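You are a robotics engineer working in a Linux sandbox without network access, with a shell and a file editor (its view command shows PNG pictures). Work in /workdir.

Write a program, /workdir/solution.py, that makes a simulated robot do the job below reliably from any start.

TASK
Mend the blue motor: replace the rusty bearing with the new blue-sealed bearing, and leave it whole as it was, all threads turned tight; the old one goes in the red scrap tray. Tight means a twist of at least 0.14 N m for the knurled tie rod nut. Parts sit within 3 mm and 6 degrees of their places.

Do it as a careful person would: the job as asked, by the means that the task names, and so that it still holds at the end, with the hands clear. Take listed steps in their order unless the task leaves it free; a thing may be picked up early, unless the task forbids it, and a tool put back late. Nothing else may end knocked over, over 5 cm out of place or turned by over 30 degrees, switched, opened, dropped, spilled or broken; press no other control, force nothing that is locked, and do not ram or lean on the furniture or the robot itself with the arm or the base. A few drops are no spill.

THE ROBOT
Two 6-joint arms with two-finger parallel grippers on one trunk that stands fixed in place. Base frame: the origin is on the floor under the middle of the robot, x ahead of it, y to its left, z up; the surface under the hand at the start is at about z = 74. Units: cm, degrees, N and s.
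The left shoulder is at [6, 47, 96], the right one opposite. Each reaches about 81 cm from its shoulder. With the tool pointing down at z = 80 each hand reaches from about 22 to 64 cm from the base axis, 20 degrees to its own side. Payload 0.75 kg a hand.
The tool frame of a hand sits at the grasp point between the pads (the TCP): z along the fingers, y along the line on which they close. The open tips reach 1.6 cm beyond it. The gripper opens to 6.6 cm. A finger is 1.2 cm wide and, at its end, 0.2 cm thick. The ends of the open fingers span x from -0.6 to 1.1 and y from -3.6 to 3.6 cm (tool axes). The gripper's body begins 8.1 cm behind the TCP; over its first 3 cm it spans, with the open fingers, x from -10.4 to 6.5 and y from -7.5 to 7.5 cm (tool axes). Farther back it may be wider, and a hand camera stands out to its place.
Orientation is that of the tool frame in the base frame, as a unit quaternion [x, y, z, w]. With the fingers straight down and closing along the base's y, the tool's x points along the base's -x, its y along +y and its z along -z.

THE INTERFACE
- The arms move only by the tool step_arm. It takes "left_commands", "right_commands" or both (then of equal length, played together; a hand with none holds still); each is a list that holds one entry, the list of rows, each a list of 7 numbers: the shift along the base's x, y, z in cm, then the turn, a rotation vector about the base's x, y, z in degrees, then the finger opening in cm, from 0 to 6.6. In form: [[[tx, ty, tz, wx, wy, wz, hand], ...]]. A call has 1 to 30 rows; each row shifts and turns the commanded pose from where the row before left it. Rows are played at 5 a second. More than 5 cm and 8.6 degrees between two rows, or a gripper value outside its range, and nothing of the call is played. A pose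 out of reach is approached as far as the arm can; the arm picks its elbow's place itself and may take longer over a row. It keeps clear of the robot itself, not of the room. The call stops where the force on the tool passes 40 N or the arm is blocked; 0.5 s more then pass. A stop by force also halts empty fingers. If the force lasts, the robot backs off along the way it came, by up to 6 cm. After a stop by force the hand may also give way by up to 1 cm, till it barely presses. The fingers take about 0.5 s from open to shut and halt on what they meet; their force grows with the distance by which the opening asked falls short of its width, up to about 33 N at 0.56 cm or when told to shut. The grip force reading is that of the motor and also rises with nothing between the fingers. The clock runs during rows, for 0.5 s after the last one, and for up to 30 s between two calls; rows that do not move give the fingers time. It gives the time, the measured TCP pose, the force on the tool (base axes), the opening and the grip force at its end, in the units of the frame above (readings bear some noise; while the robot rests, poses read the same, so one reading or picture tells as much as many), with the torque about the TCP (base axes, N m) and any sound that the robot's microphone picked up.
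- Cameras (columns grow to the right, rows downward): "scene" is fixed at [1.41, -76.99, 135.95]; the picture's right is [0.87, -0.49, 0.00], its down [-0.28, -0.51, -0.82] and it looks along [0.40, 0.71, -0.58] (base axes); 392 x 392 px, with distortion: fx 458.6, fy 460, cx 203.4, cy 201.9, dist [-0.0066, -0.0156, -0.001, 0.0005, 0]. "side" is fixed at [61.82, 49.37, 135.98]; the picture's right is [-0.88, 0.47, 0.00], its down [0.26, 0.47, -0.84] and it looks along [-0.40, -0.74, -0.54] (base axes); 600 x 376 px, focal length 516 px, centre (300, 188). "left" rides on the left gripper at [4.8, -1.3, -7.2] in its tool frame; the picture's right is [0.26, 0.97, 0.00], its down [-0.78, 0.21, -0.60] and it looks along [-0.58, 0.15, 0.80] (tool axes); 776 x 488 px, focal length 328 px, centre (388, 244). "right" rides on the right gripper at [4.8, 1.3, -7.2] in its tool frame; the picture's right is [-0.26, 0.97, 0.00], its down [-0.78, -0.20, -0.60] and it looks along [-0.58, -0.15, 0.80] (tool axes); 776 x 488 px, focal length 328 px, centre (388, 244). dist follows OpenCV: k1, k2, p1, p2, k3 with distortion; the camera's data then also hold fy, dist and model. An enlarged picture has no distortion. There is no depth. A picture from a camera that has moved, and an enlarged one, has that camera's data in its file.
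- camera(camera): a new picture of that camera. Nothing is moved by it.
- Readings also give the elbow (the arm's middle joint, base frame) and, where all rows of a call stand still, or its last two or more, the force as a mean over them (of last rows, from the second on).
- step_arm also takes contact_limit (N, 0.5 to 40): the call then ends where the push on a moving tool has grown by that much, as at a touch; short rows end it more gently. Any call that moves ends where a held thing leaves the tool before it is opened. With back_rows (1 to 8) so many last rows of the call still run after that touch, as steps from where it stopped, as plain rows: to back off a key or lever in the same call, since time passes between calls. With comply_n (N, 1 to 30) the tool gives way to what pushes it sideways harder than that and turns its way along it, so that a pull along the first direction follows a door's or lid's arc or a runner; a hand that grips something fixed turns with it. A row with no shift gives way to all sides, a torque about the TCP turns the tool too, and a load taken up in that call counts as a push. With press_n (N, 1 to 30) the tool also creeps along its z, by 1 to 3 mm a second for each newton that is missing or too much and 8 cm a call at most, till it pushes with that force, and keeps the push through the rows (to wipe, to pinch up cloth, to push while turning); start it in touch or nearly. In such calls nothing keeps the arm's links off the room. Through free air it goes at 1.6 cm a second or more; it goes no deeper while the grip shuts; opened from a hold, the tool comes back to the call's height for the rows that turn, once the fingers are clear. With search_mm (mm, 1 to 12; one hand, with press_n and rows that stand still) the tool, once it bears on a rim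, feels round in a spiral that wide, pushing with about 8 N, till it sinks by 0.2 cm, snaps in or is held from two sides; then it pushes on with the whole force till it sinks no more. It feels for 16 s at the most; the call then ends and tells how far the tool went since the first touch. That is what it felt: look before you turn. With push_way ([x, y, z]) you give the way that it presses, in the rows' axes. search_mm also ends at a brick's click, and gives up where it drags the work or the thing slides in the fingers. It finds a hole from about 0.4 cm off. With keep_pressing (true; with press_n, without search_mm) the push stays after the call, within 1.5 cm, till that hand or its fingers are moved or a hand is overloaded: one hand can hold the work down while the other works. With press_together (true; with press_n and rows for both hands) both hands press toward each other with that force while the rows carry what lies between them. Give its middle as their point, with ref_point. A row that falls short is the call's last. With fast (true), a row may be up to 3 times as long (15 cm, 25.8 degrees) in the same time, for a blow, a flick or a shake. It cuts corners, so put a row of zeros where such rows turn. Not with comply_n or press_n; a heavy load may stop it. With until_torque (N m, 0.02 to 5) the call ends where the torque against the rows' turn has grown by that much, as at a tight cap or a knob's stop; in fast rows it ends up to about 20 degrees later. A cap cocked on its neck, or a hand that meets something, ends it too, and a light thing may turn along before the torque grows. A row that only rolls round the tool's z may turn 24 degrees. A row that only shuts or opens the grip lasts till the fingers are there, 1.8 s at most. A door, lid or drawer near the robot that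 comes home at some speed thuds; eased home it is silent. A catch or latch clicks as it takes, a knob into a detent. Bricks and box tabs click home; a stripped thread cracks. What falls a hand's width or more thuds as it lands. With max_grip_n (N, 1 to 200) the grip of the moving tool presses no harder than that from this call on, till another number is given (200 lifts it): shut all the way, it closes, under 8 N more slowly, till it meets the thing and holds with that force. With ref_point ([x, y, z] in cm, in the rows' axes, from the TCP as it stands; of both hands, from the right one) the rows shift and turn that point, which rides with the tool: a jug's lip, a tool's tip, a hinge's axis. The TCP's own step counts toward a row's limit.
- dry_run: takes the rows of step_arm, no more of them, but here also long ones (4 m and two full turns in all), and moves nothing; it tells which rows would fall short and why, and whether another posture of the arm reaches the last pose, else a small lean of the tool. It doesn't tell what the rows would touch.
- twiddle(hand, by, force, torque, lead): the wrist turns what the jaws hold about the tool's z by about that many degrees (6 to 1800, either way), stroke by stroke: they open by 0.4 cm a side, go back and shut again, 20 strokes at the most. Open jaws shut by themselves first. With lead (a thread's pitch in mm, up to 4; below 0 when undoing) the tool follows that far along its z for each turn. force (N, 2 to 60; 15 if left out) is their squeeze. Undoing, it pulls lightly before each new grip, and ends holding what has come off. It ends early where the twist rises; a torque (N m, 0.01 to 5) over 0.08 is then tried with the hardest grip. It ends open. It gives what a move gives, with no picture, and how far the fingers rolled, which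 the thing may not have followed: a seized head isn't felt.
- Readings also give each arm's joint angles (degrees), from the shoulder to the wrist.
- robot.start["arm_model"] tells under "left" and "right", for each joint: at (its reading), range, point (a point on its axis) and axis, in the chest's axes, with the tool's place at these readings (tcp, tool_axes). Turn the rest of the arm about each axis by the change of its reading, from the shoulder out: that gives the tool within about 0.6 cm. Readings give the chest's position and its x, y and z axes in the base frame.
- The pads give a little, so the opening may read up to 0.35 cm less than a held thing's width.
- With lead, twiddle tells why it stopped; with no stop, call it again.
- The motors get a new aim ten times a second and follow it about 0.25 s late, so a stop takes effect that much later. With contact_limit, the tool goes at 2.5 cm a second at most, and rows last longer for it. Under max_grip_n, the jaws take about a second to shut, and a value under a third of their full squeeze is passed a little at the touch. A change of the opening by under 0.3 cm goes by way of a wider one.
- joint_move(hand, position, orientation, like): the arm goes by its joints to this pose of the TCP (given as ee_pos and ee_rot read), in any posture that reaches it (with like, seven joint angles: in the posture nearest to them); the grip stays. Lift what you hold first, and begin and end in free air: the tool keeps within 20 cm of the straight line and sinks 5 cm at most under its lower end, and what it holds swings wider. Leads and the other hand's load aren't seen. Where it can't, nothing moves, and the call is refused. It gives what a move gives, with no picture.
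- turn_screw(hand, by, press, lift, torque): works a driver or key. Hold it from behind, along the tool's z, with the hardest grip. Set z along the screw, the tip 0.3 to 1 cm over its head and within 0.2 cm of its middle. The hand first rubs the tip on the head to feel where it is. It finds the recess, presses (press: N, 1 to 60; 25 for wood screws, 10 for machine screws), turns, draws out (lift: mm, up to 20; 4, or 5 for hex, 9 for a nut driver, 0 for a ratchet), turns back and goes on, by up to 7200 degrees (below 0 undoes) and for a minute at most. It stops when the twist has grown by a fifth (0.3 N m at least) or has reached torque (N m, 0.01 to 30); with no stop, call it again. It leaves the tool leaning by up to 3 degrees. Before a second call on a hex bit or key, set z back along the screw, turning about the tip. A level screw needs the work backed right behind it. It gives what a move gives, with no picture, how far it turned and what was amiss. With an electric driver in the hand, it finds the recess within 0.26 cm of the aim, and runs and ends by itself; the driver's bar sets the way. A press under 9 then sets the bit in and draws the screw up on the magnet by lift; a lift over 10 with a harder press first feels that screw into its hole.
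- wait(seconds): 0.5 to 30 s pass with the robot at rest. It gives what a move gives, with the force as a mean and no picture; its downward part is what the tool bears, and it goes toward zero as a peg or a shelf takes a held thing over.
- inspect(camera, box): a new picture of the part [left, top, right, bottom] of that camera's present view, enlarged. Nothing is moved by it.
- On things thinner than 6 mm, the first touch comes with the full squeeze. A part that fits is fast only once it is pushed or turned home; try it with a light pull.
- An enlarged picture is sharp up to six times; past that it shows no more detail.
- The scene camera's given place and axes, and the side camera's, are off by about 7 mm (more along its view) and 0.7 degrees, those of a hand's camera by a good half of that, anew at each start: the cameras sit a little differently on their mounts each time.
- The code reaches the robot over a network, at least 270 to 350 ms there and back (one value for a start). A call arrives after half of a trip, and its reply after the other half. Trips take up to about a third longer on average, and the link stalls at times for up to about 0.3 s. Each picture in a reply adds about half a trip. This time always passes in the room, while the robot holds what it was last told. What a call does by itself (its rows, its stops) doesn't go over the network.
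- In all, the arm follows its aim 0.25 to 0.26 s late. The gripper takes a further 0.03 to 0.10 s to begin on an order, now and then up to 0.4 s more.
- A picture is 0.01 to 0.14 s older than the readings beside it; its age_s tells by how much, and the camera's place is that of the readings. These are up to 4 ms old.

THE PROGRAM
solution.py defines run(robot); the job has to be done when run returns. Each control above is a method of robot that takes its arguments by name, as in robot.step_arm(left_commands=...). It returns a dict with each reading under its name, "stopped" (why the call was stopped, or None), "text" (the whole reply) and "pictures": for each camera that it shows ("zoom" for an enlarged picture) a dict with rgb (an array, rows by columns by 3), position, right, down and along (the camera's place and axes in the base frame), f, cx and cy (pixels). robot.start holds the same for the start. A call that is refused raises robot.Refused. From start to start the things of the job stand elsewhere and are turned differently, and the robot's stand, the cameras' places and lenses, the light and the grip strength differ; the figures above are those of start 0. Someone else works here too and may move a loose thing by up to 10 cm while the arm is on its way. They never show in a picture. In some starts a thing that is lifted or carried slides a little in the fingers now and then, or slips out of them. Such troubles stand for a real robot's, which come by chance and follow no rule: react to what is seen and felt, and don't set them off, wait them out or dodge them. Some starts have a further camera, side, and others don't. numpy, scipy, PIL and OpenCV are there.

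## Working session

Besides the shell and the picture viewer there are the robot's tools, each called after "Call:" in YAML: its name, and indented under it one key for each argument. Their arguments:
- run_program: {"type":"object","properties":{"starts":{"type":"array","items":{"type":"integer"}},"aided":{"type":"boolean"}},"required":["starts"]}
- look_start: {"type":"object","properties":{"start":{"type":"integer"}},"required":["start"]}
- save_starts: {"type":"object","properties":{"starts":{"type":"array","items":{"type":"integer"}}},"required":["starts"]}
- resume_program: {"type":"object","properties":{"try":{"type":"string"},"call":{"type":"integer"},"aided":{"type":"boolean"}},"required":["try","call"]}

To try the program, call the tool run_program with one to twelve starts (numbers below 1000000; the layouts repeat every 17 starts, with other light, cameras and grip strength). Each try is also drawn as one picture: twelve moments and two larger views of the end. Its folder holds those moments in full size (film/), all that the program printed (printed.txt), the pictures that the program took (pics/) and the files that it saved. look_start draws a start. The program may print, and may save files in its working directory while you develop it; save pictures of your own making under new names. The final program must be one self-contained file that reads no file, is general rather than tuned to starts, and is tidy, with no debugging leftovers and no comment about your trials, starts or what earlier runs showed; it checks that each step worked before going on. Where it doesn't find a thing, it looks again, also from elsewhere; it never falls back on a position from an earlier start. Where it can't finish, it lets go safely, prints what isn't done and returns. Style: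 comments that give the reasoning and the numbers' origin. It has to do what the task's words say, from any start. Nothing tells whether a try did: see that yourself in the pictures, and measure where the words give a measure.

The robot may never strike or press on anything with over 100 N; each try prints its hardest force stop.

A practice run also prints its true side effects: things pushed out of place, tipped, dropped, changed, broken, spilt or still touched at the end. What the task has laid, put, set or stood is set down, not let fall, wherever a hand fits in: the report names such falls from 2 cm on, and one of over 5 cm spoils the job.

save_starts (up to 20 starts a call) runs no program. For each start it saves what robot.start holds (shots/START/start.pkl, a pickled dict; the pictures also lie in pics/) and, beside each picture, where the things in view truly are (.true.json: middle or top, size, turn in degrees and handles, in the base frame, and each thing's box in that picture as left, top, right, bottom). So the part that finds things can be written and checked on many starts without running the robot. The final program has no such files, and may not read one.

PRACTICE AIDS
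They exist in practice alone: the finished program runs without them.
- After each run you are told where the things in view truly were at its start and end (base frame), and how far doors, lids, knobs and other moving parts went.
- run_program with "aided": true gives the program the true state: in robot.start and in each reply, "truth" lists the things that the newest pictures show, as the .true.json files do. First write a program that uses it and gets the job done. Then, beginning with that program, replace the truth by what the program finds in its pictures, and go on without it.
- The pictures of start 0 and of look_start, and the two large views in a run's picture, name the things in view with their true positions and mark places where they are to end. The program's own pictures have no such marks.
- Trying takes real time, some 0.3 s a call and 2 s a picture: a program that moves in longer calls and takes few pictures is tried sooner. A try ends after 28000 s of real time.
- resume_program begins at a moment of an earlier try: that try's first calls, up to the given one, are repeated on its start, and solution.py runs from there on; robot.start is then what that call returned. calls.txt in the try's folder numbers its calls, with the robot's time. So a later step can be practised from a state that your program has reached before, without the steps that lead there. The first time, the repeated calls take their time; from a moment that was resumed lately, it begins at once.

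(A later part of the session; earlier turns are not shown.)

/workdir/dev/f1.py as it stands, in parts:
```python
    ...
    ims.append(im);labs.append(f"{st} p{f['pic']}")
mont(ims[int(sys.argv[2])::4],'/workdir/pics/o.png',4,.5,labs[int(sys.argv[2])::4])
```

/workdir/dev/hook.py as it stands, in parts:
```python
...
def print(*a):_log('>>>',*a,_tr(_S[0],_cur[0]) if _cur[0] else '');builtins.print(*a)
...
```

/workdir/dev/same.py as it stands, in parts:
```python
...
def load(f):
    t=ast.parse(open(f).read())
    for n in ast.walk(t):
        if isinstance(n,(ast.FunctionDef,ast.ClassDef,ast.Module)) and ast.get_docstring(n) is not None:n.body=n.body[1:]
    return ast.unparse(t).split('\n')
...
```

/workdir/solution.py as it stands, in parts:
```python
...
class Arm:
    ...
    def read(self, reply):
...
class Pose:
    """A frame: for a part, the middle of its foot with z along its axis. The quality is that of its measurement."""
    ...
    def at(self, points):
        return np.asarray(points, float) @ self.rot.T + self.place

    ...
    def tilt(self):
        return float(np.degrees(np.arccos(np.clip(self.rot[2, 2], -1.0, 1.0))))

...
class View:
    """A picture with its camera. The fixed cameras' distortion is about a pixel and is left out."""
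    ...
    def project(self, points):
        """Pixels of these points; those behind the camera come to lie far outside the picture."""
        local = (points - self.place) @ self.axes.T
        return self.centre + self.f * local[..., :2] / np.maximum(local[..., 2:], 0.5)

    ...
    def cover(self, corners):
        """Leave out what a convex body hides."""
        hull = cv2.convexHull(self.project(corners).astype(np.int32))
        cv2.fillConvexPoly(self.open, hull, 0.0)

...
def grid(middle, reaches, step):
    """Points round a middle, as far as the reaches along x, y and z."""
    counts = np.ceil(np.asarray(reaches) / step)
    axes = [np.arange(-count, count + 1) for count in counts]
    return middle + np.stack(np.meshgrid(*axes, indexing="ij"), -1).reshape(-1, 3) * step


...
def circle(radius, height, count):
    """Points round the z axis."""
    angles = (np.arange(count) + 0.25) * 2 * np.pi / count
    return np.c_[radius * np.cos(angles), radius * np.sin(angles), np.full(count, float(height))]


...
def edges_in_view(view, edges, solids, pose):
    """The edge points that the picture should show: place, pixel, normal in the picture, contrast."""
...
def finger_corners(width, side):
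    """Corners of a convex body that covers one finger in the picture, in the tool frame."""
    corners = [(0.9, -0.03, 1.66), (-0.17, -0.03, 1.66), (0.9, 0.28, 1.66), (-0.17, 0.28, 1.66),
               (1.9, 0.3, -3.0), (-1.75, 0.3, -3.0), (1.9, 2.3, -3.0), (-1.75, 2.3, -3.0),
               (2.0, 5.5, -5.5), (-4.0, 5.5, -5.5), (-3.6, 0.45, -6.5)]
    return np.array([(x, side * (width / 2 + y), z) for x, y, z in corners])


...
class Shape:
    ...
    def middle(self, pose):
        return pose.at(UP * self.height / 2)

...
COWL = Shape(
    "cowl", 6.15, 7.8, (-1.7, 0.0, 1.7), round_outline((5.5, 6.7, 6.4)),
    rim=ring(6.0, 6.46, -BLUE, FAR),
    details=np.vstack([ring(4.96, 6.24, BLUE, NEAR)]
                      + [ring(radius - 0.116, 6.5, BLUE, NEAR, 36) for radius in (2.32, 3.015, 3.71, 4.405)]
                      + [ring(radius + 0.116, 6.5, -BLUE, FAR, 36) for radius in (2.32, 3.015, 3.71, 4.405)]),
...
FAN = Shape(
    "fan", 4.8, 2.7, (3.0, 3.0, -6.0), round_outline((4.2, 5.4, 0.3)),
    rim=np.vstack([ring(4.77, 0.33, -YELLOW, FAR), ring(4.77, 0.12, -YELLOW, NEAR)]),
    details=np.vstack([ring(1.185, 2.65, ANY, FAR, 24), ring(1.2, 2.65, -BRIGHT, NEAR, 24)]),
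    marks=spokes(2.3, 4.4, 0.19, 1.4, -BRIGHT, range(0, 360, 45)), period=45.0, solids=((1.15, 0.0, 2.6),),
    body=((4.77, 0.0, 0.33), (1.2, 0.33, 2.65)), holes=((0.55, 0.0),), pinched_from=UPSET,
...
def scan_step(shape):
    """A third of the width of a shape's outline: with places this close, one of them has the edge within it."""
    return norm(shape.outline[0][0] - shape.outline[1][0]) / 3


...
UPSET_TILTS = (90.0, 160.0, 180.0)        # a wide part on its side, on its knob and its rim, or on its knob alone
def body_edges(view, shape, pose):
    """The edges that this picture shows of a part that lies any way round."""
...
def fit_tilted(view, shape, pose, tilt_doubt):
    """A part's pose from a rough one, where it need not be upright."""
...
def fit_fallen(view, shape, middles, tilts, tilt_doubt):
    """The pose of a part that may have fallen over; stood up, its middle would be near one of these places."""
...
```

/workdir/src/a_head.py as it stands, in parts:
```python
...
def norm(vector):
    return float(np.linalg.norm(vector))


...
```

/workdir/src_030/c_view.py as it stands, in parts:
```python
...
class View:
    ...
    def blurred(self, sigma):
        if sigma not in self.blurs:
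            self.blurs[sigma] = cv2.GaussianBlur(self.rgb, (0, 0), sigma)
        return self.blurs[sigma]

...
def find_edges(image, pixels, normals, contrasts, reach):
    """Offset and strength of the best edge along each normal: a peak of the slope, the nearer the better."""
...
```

```bash
cd /workdir; cat dev/hook.py; echo ------; cat dev/drop2.py; echo -----; cat dev/slipper.py; echo ----; cat dev/u1.py; echo ---; cat dev/build.py
```

```text
# dev only: logs what the program does beside the truth
import pickle,traceback,builtins,time,functools
np.set_printoptions(suppress=True,precision=2,linewidth=220)
def _log(*a):
    with open('log.txt','a') as f: builtins.print(*a,file=f)
class _Spy:
    def __init__(s,r): s._r=r;s.start=r.start;s.Refused=r.Refused;s.n=0;s.truth=r.start.get('truth');s.clock=0;s.pics=[];s.calls=[];s.fits=[]
    def __getattr__(s,name):
        f=getattr(s._r,name)
        def g(**k):
            r=f(**k);s.n+=1;s.truth=r.get('truth');s.clock=r.get('clock',s.clock)
            if name in('camera','inspect'):
                for c,p in r['pictures'].items():
                    q=dict(p);q['rgb']=cv2.imencode('.jpg',np.asarray(p['rgb'])[...,::-1],[cv2.IMWRITE_JPEG_QUALITY,97,cv2.IMWRITE_JPEG_SAMPLING_FACTOR,cv2.IMWRITE_JPEG_SAMPLING_FACTOR_444])[1];s.pics.append(dict(n=s.n,cam=k.get('camera'),pic=q,truth=s.truth))
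                line=f"{s.n} {name} {k} pic{len(s.pics)-1}"
            else:
                side=k.get('hand') or ('left' if 'left_commands' in k else 'right')
                rows=k.get(side+'_commands',[[]])[0];d=np.sum(rows,0)[:6].round(2).tolist() if rows else ''
                o={a:b for a,b in k.items() if 'commands' not in a and a not in('hand','position','orientation','like') and b!=200}
                ex=[l for l in r['text'].split('\n') if l and not l.startswith(('left','right','chest','clock','stopped','stops so','truth'))]
                line=f"{s.n} {side[0]} t{r.get('clock')} n{len(rows)} {d} {round(rows[-1][6],2) if rows else name} {o or ''} -> {r.get(side+'_ee_pos')} F{r.get(side+'_mean force',r.get(side+'_force'))} Tz{r.get(side+'_ft_torque',[0,0,0])[2]} w{r.get(side+'_gripper_width')} g{r.get(side+'_gripper_force')} {r.get('stopped') or ''} {ex or ''} {_tr(s,_cur[0]) if _cur[0] else ''}"
                s.calls.append(dict(n=s.n,name=name,k=k,r={a:b for a,b in r.items() if a not in('pictures','text')}))
                if r.get('stopped') or ex: _log('      !',s.n,(r.get('stopped') or '')[:110],ex)
            _log('        ',line) if 0 else open('spy.txt','a').write(line+'\n')
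            return r
        return g
def print(*a):_log('>>>',*a,_tr(_S[0],_cur[0]) if _cur[0] else '');builtins.print(*a)
_NAMES={'cowl':'cowl','fan':'cream fan','nut':'nut','end shield':'shield','rusty bearing':'rusty','new bearing':'sealed','scrap tray':'scrap tray','open motor':'blue motor'}
_cur=[None];_S=[None];_depth=[0]
def _truth(s,part):
    T=[t for t in (s.truth or []) if _NAMES[part.shape.name] in t['name'] and 'centre' in t]
    if not T:return None
    ref=part.pose.place if part.pose else np.zeros(3)
    for h in _S[1].hands if len(_S)>1 else []:
        if h.part is part: ref=h.place
    return min(T,key=lambda t:norm(np.array(t['centre'])-ref))
def _tr(s,part):
    t=_truth(s,part)
    return f"T{t['centre']} y{t['yaw']} t{t['tilt']}" if t else 'T-'
def _fmt(x):
    if isinstance(x,Pose):return f"{x.place} y{heading(x.rot[:,0]):.1f} t{x.tilt():.1f} q{x.quality:.2f}"
    if isinstance(x,Part):return x.shape.name
    if isinstance(x,Hand):return x.side
    if isinstance(x,(list,tuple)):return '['+','.join(map(_fmt,x))+']'
    if isinstance(x,float):return '%.2f'%x
    if isinstance(x,View):return 'view'
    return str(x)
def _wrap(name,before):
    if not hasattr(Job,name):return
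    f=getattr(Job,name)
    def g(self,*a,**k):
        s=_S[0];part=next((x for x in a if isinstance(x,Part)),None) or next((x.part for x in a if isinstance(x,Hand)),None)
        hand=next((x for x in a if isinstance(x,Hand)),None)
        if part:_cur[0]=part
        ind='  '*_depth[0]
        if before:_log(f"{ind}[{s.n} t{s.clock:.0f}] {name} {_fmt(a)}")
        _depth[0]+=1;g0=hand.grasp if hand else None
        try:r=f(self,*a,**k)
        finally:_depth[0]-=1
        ex=''
        if name.startswith('examine'):ex=f"{_fmt(part.pose) if r else ''} slant{turn_vector(hand.slant(hand.place)[0])[:2]} {_tr(s,part)} pic{len(s.pics)-1} fits{[round(float(x['pose'].quality),2) for x in s.fits if x['pic']==len(s.pics)-1]}"
        if name=='measure_hold' and hand.grasp:d=hand.grasp.inverse();ex=f"inhand{d.place} turn{turn_vector(d.rot@g0.rot)} {_tr(s,part)} pic{len(s.pics)-1}"
        if name=='twist':ex=f"g{s.calls[-1]['r'][hand.side+'_gripper_force']} {_tr(s,_cur[0])}"
        if name in('sink','release'):ex=f"F{hand.force.round(0)} {_tr(s,part)}"
        if name=='survey':ex=f"leaflet {_fmt(self.bench.leaflet)} tray {_fmt(self.bench.tray.pose)} {_tr(s,self.bench.tray)} new {_fmt(self.bench.new.pose)} cams {[(h.camera.place-h.stated_camera.place,round(h.camera.quality,2)) for h in self.hands]}"
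        if name=='approach' and r:ex=f"roll {hand.roll(hand.tool):.0f} lean {180-hand.tool.tilt():.1f} stretch {hand.stretch(hand.tool):.1f} miss {hand.place-(part.pose@a[2]).place}"
        if not before or ex:_log(f"{ind}[{s.n} t{s.clock:.0f}] {name} {_fmt(part) if part else ''} -> {_fmt(r)} {ex}")
        return r
    g.__name__=name;setattr(Job,name,g)
for _n in('remove','fit','scrap','search','unscrew','screw_on','insert','set_down','survey','tighten','let_go','upend','make_room'):_wrap(_n,True)
for _n in('examine','examine_fallen','measure_hold','sink','release','sighting','approach','twist'):_wrap(_n,False)
_fit0=fit_shape
def fit_shape(view,shape,guess,*a,**k):
    p=_fit0(view,shape,guess,*a,**k);s=_S[0];J=_S[1] if len(_S)>1 else None
    cam=s.pics[-1]['cam'];h=[h for h in J.hands if h.side==cam]
    if h:s.fits.append(dict(pic=len(s.pics)-1,shape=shape.name,guess=guess,pose=p,args=a,camera=Pose(view.place,view.axes.T),tool=h[0].tool,slant=h[0].slant(h[0].place)[0],width=h[0].width,held=h[0].part is not None))
    return p
_init0=Job.__init__
def _init(self,*a):_S.append(self);_init0(self,*a)
Job.__init__=_init
_run0=run
def run(robot):
    s=_S[0]=_Spy(robot);t=time.process_time()
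    try:_run0(s)
    except BaseException:_log(traceback.format_exc());builtins.print('CRASH',traceback.format_exc()[-300:])
    finally:
        _log('END t',s.clock,'calls',s.n,'pics',len(s.pics),'cpu %.0f'%(time.process_time()-t))
        P=lambda p:(p.place,p.rot,p.quality)
        pickle.dump(dict(pics=s.pics,calls=s.calls,fits=[{k:P(v) if isinstance(v,Pose) else v for k,v in f.items()} for f in s.fits]),open('spy.pkl','wb'))
_MODE=open('/workdir/dev/mode.txt').read().split()
if len(_MODE):exec(compile(open('/workdir/dev/'+_MODE[0]+'.py').read(),_MODE[0],'exec'))
------
exec(compile(open('/workdir/dev/slipper.py').read(),'slipper','exec'))
_left=[0]
def _w(part):
    if _left[0]>0:_left[0]-=1;return True
_want[0]=_w
def _loose(self,nut):
    hand=self.fetch(nut,[nut.hand],nut.seat,True)
    nut.pose,nut.on_motor=self.insert(hand),True
    self.release(hand,nut,nut.pose)
def _work(self):
    bench=self.bench
    cowl=self.survey();cowl.hand=self.worker
    _left[0]=int(_r().random()<.5);self.persist(self.remove,cowl)
    bench.motor=Pose(cowl.seat.place-UP*9.6)
    fan=self.add(FAN,bench.motor.shifted(UP*12.9));fan.hand=self.worker
    _left[0]=int(_r().random()<.5);self.persist(self.remove,fan)
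    shield=self.add(SHIELD,bench.motor.shifted(UP*10.0))
    self.look_at_shield(self.worker,shield)
    nuts=[self.add(NUT,shield.pose@Pose([x,0,.6])) for x in(-4.5,4.5)]
    nut=nuts[int(_r().random()<.5)]
    nut.hand=self.nearest_hand(nut.pose.place)
    if nut.hand is not self.worker:self.look_at_shield(nut.hand,shield)
    for k in range(3):
        _left[0]=1;_pp(self,self.remove,nut);_log('>>> PARKED')
        if _S[0].clock>850:break
        _left[0]=1;_pp(self,lambda n:_loose(self,n),nut);_log('>>> ON ROD')
        if _S[0].clock>850:break
Job.work=_work
def _pp(self,step,part):
    self.to_do.append(f"{step.__name__} the {part.shape.name}");self.persist(step,part)
-----
# dev only: lets a lifted part fall 2-4 s after lift-off, as the real slips do
_armed=[None];_want=[lambda part:False];_rng=[None]
def _r():
    if _rng[0] is None:_rng[0]=np.random.default_rng(int(abs(_S[1].hands[0].camera.place[0])*1e5))
    return _rng[0]
_lift0=Job.lift
def _lift(self,hand):
    if _want[0](hand.part):_armed[0]=(hand,_S[0].clock+.6+_r().uniform(2,4))
    _lift0(self,hand)
Job.lift=_lift
def _step(s,**k):
    g=_Spy.__getattr__(s,'step_arm')
    if _armed[0]:
        hand,T=_armed[0];key=hand.side+'_commands'
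        if not hand.part:_armed[0]=None
        elif key in k:
            rows=k[key][0];i=max(0,int((T-s.clock-.3)*5))
            if i<len(rows):
                w=hand.width+.6;_armed[0]=None
                k[key]=[(rows[:i]+[r[:6]+[w] for r in rows[i:i+2]])[-27:]+[[0]*6+[w]]*(i+1>=len(rows))+[[0]*6+[0]]*2]
                r=dict(g(**k));r['stopped']='slip';_log('>>> SLIP',hand.part.shape.name,r[hand.side+'_ee_pos']);return r
    return g(**k)
_Spy.step_arm=_step
----
import json,glob,sys,pickle,time
exec(open('/workdir/solution.py').read().split("exec(compile")[0])
np.set_printoptions(suppress=True,precision=2,linewidth=200)
for s,I,shape in((119,(16,20),COWL),(129,(16,20),COWL),(126,(22,),FAN)):
    D=pickle.load(open(f'runs/030_start{s}/spy.pkl','rb'))
    for i in I:
        f=[f for f in D['fits'] if f['pic']==i][0];p=dict(D['pics'][i]['pic']);p['rgb']=cv2.imdecode(p['rgb'],1)[...,::-1]
        v=View(p,Pose(*f['camera']))
        for k in(-1,1):v.cover(Pose(*f['tool']).at(finger_corners(f['width'],k)))
        t=[t for t in D['pics'][i]['truth'] if ('cowl' if shape is COWL else 'cream') in t['name']][0]
        M=grid(np.array(t['centre'])+[1.5,-1.5,0],[.7*shape.radius]*2+[.5],scan_step(shape));t0=time.time()
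        a=fit_fallen(v,shape,M,LEANING_TILTS,10.);b=fit_fallen(v,shape,M,UPSET_TILTS,6.)
        print(s,i,t['centre'],'upright q%.2f'%a.quality,shape.middle(a),'| upset q%.2f t%.0f'%(b.quality,b.tilt()),shape.middle(b),'%.1fs'%(time.time()-t0))
---
import glob,sys,ast
code='\n\n'.join(open(f).read().rstrip('\n')+'\n' for f in sorted(glob.glob('/workdir/src/[a-z]_*.py')))
if 'clean' not in sys.argv: code+="\n\nexec(compile(open('/workdir/dev/hook.py').read(),'hook','exec'))\n"
ast.parse(code);open('/workdir/solution.py','w').write(code);print(len(code.split('\n')),'lines')
```

```bash
cd /workdir; cat > dev/u2.py <<'E'
import json,glob,sys,pickle,time
exec(open('/workdir/solution.py').read().split("exec(compile")[0])
np.set_printoptions(suppress=True,precision=2,linewidth=200)
tiles=[]
for s,I,shape in((119,(16,20),COWL),(129,(16,),COWL),(126,(22,),FAN)):
    D=pickle.load(open(f'runs/030_start{s}/spy.pkl','rb'))
    for i in I:
        f=[f for f in D['fits'] if f['pic']==i][0];p=dict(D['pics'][i]['pic']);p['rgb']=cv2.imdecode(p['rgb'],1)[...,::-1]
        v=View(p,Pose(*f['camera']))
        for k in(-1,1):v.cover(Pose(*f['tool']).at(finger_corners(f['width'],k)))
        t=[t for t in D['pics'][i]['truth'] if ('cowl' if shape is COWL else 'cream') in t['name']][0]
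        M=grid(np.array(t['centre'])+[1.5,-1.5,0],[.7*shape.radius]*2+[.5],scan_step(shape));t0=time.time()
        b=fit_fallen(v,shape,M,UPSET_TILTS,6.)
        print(s,i,t,'| upset q%.2f t%.0f'%(b.quality,b.tilt()),shape.middle(b),'%.1fs'%(time.time()-t0))
        im=np.ascontiguousarray(p['rgb'][...,::-1]).copy()
        _,px,n,c=edges_in_view(v,body_edges(v,shape,b),(),b)
        c0=v.project(shape.middle(b));R=int(1.25*np.abs(px-c0).max());S=600/(2*R)
        A=np.array([[S,0,300-S*(c0[0]-.5)],[0,S,300-S*(c0[1]-.5)]]);im=cv2.warpAffine(im,A,(600,600),flags=cv2.INTER_CUBIC)
        for q in px:cv2.circle(im,tuple(int(round(x)) for x in (q-c0)*S+300),2,(0,0,255),-1)
        tiles.append(im)
cv2.imwrite('pics/o.png',np.vstack([np.hstack(tiles[:2]),np.hstack(tiles[2:4])]))
E
python3 dev/u2.py
```

```text
119 16 {'name': 'blue fan cowl', 'centre': [34.3, 26.4, 77.9], 'size': [12.3, 12.3, 7.8], 'yaw': -148.0, 'tilt': 180, 'foot_top_z': [74.0, 81.8]} | upset q0.66 t179 [33.15 26.86 78.11] 1.3s
119 20 {'name': 'blue fan cowl', 'centre': [34.3, 26.4, 77.9], 'size': [12.3, 12.3, 7.8], 'yaw': -148.0, 'tilt': 180, 'foot_top_z': [74.0, 81.8]} | upset q0.67 t178 [32.77 26.45 77.64] 1.3s
129 16 {'name': 'blue fan cowl', 'centre': [29.9, 28.7, 77.9], 'size': [12.3, 12.3, 7.8], 'yaw': 161.0, 'tilt': 180, 'foot_top_z': [74.0, 81.8]} | upset q0.65 t177 [29.96 28.97 76.98] 1.6s
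126 22 {'name': 'cream fan', 'centre': [20.6, 8.3, 75.3], 'size': [9.4, 9.4, 2.7], 'yaw': -86.0, 'tilt': 180, 'foot_top_z': [74.0, 76.7]} | upset q0.67 t180 [21.08  7.99 75.54] 1.5s
```

View /workdir/pics/o.png

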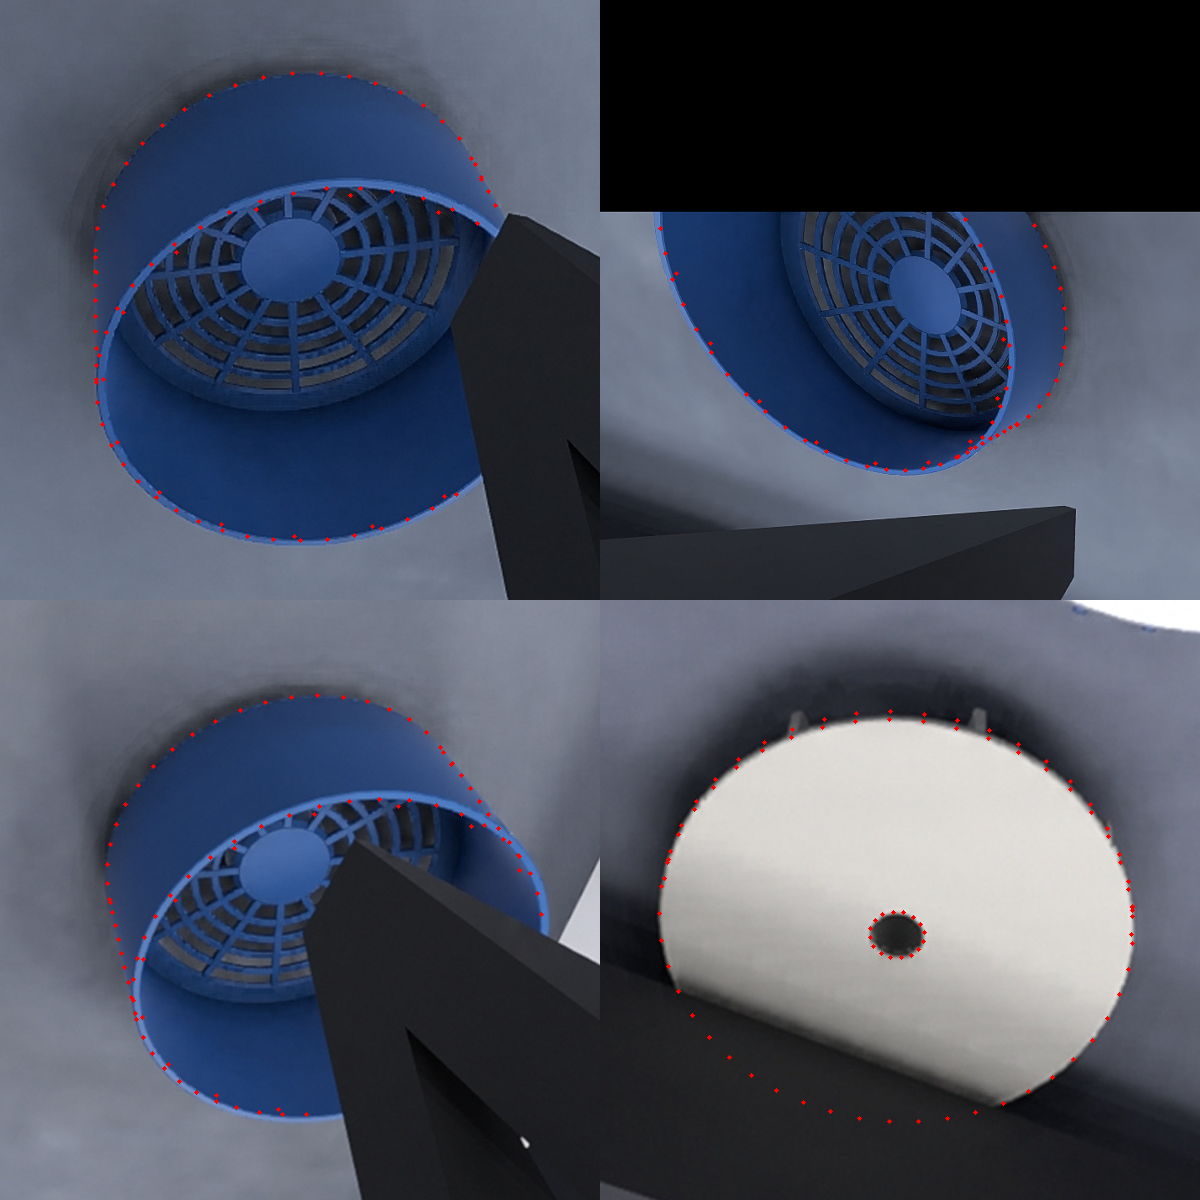

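```bash
cd /workdir; cat > dev/u3.py <<'E'
import json,glob,sys,pickle,time
exec(open('/workdir/solution.py').read().split("exec(compile")[0])
np.set_printoptions(suppress=True,precision=2,linewidth=200)
def load(cases):
    out=[]
    for s,I,shape in cases:
        D=pickle.load(open(f'runs/030_start{s}/spy.pkl','rb'))
        for i in I:
            f=[f for f in D['fits'] if f['pic']==i][0];p=dict(D['pics'][i]['pic']);p['rgb']=cv2.imdecode(p['rgb'],1)[...,::-1]
            v=View(p,Pose(*f['camera']))
            for k in(-1,1):v.cover(Pose(*f['tool']).at(finger_corners(f['width'],k)))
            t=[t for t in D['pics'][i]['truth'] if ('cowl' if shape is COWL else 'cream') in t['name']][0]
            M=grid(np.array(t['centre'])+[1.5,-1.5,0],[.7*shape.radius]*2+[.5],scan_step(shape))
            out.append((v,fit_fallen(v,shape,M,UPSET_TILTS,6.)))
    return out
C=load(((119,(16,20),COWL),(129,(16,20),COWL)))
res=[]
for r in(6.05,6.1,6.15,6.2):
  for ri in(r-.15,r-.2,r-.25,r-.3):
    for h in(6.3,6.46,6.6):
        COWL.body=((r,0.,h),(1.7,h,7.8));COWL.holes=((ri,0.),)
        F=[fit_tilted(v,COWL,p,6.) for v,p in C]
        res.append((np.mean([f.quality for f in F]),r,round(ri,2),h,[round(f.quality,2) for f in F],[round(COWL.middle(f)[2],1) for f in F]))
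for x in sorted(res)[::-1][:10]:print(x)
E
python3 dev/u3.py
```

```text
(np.float64(0.7134202795864769), 6.2, 6.05, 6.46, [np.float64(0.72), np.float64(0.72), np.float64(0.74), np.float64(0.67)], [np.float64(77.5), np.float64(77.0), np.float64(76.8), np.float64(76.7)])
(np.float64(0.6928615086463923), 6.15, 5.95, 6.46, [np.float64(0.78), np.float64(0.74), np.float64(0.6), np.float64(0.65)], [np.float64(77.7), np.float64(77.2), np.float64(76.4), np.float64(76.8)])
(np.float64(0.6908315695213285), 6.05, 5.8, 6.46, [np.float64(0.74), np.float64(0.69), np.float64(0.66), np.float64(0.68)], [np.float64(78.1), np.float64(77.6), np.float64(77.0), np.float64(77.2)])
(np.float64(0.6908007128066262), 6.1, 5.95, 6.3, [np.float64(0.71), np.float64(0.72), np.float64(0.67), np.float64(0.66)], [np.float64(78.0), np.float64(77.6), np.float64(77.2), np.float64(77.1)])
(np.float64(0.6886009485094851), 6.1, 5.85, 6.3, [np.float64(0.77), np.float64(0.71), np.float64(0.62), np.float64(0.65)], [np.float64(78.1), np.float64(77.5), np.float64(76.6), np.float64(77.1)])
(np.float64(0.6880207742484401), 6.2, 6.05, 6.6, [np.float64(0.66), np.float64(0.69), np.float64(0.69), np.float64(0.72)], [np.float64(77.4), np.float64(77.0), np.float64(76.5), np.float64(76.5)])
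(np.float64(0.6876653629203916), 6.2, 5.95, 6.46, [np.float64(0.72), np.float64(0.72), np.float64(0.61), np.float64(0.71)], [np.float64(77.6), np.float64(77.1), np.float64(76.1), np.float64(76.6)])
(np.float64(0.687257287006211), 6.15, 5.9, 6.3, [np.float64(0.76), np.float64(0.75), np.float64(0.61), np.float64(0.64)], [np.float64(77.9), np.float64(77.4), np.float64(76.3), np.float64(76.8)])
(np.float64(0.686632603954824), 6.05, 5.85, 6.46, [np.float64(0.71), np.float64(0.68), np.float64(0.61), np.float64(0.74)], [np.float64(78.1), np.float64(77.5), np.float64(76.9), np.float64(77.2)])
(np.float64(0.6837521215061055), 6.15, 6.0, 6.3, [np.float64(0.72), np.float64(0.71), np.float64(0.62), np.float64(0.68)], [np.float64(77.9), np.float64(77.4), np.float64(76.3), np.float64(77.0)])
```

```bash
cd /workdir; cat > dev/u4.py <<'E'
exec(open('/workdir/dev/u3.py').read().split("res=[]")[0])
COWL.body=((6.15,0.,6.46),(1.7,6.46,7.8));COWL.holes=((5.95,0.),)
tiles=[]
for v,p in (C[0],C[2]):
    b=fit_tilted(v,COWL,p,6.);print(b.quality,b.tilt(),COWL.middle(b))
    im=np.clip(v.rgb[...,::-1]*1.5,0,255).astype(np.uint8).copy()
    P,px,n,c=edges_in_view(v,body_edges(v,COWL,b),(),b)
    sc=v.f/norm(b.place-v.place);noise=max(.5,.025*sc)
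    off,st=find_edges(v.blurred(round(float(np.clip(noise,.8,3)),1)),px,n,c,max(2,.09*sc));st*=max(1,min(noise,3))
    print('scale',sc,'noise',noise)
    c0=v.project(COWL.middle(b));R=int(1.25*np.abs(px-c0).max());S=800/(2*R)
    A=np.array([[S,0,400-S*(c0[0]-.5)],[0,S,400-S*(c0[1]-.5)]]);im=cv2.warpAffine(im,A,(800,800),flags=cv2.INTER_CUBIC)
    for q,o,s in zip(px,off,st):cv2.circle(im,tuple(int(round(x)) for x in (q-c0)*S+400),2,(0,255,255) if s<2 else (0,0,255) if abs(o)>1.6*noise else (0,255,0),-1)
    tiles.append(im)
cv2.imwrite('pics/o.png',np.hstack(tiles))
E
python3 dev/u4.py
```

```text
0.775 179.2050756862812 [33.08 27.15 77.72]
scale 24.256711188829048 noise 0.6064177797207262
0.6046511627906976 176.6101606898207 [29.73 29.3  76.39]
scale 21.322510718446303 noise 0.5330627679611576
```

View /workdir/pics/o.png

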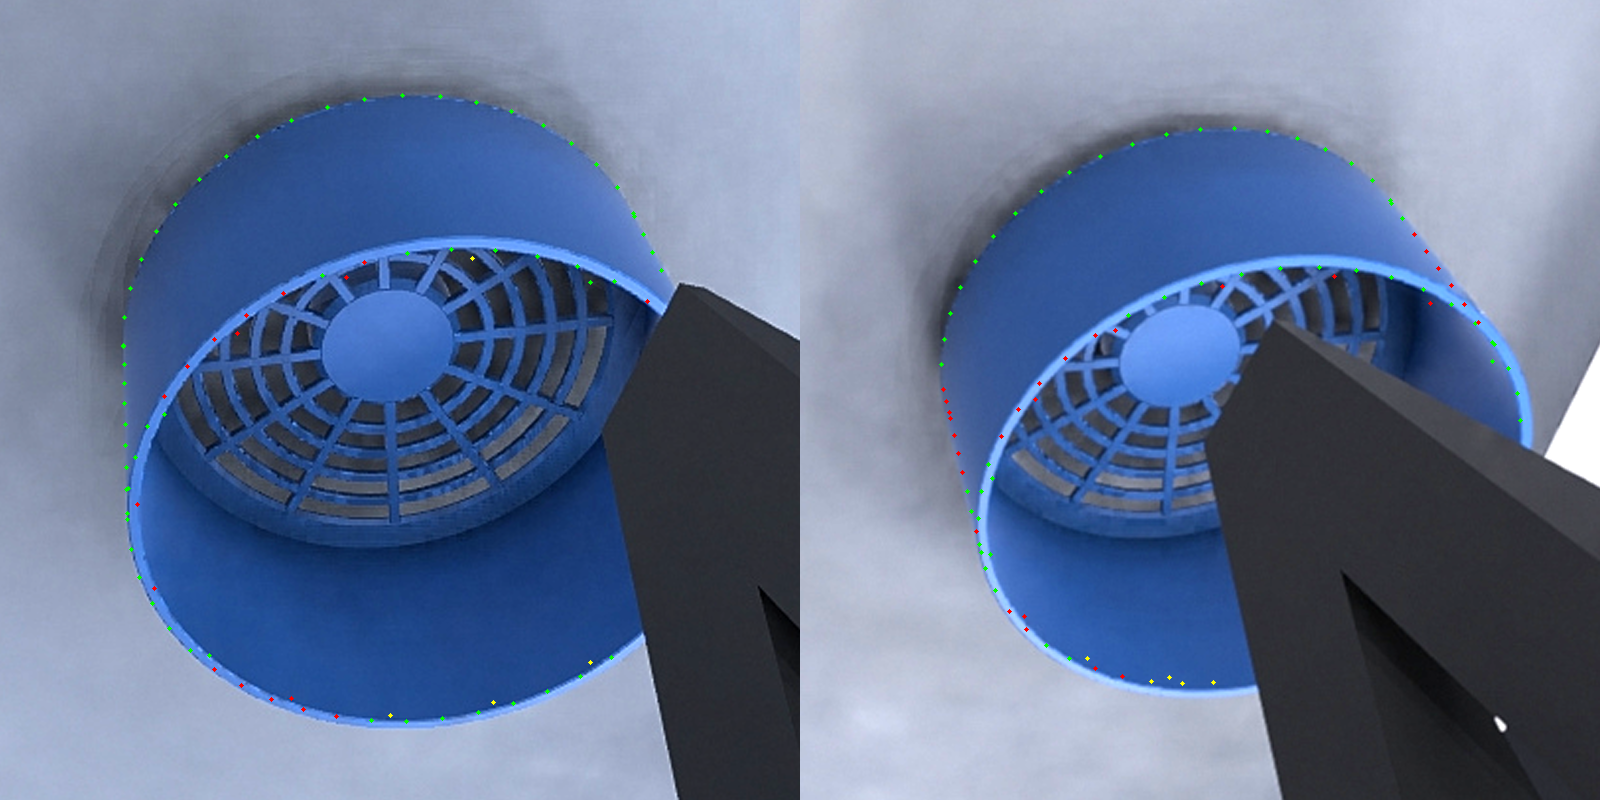

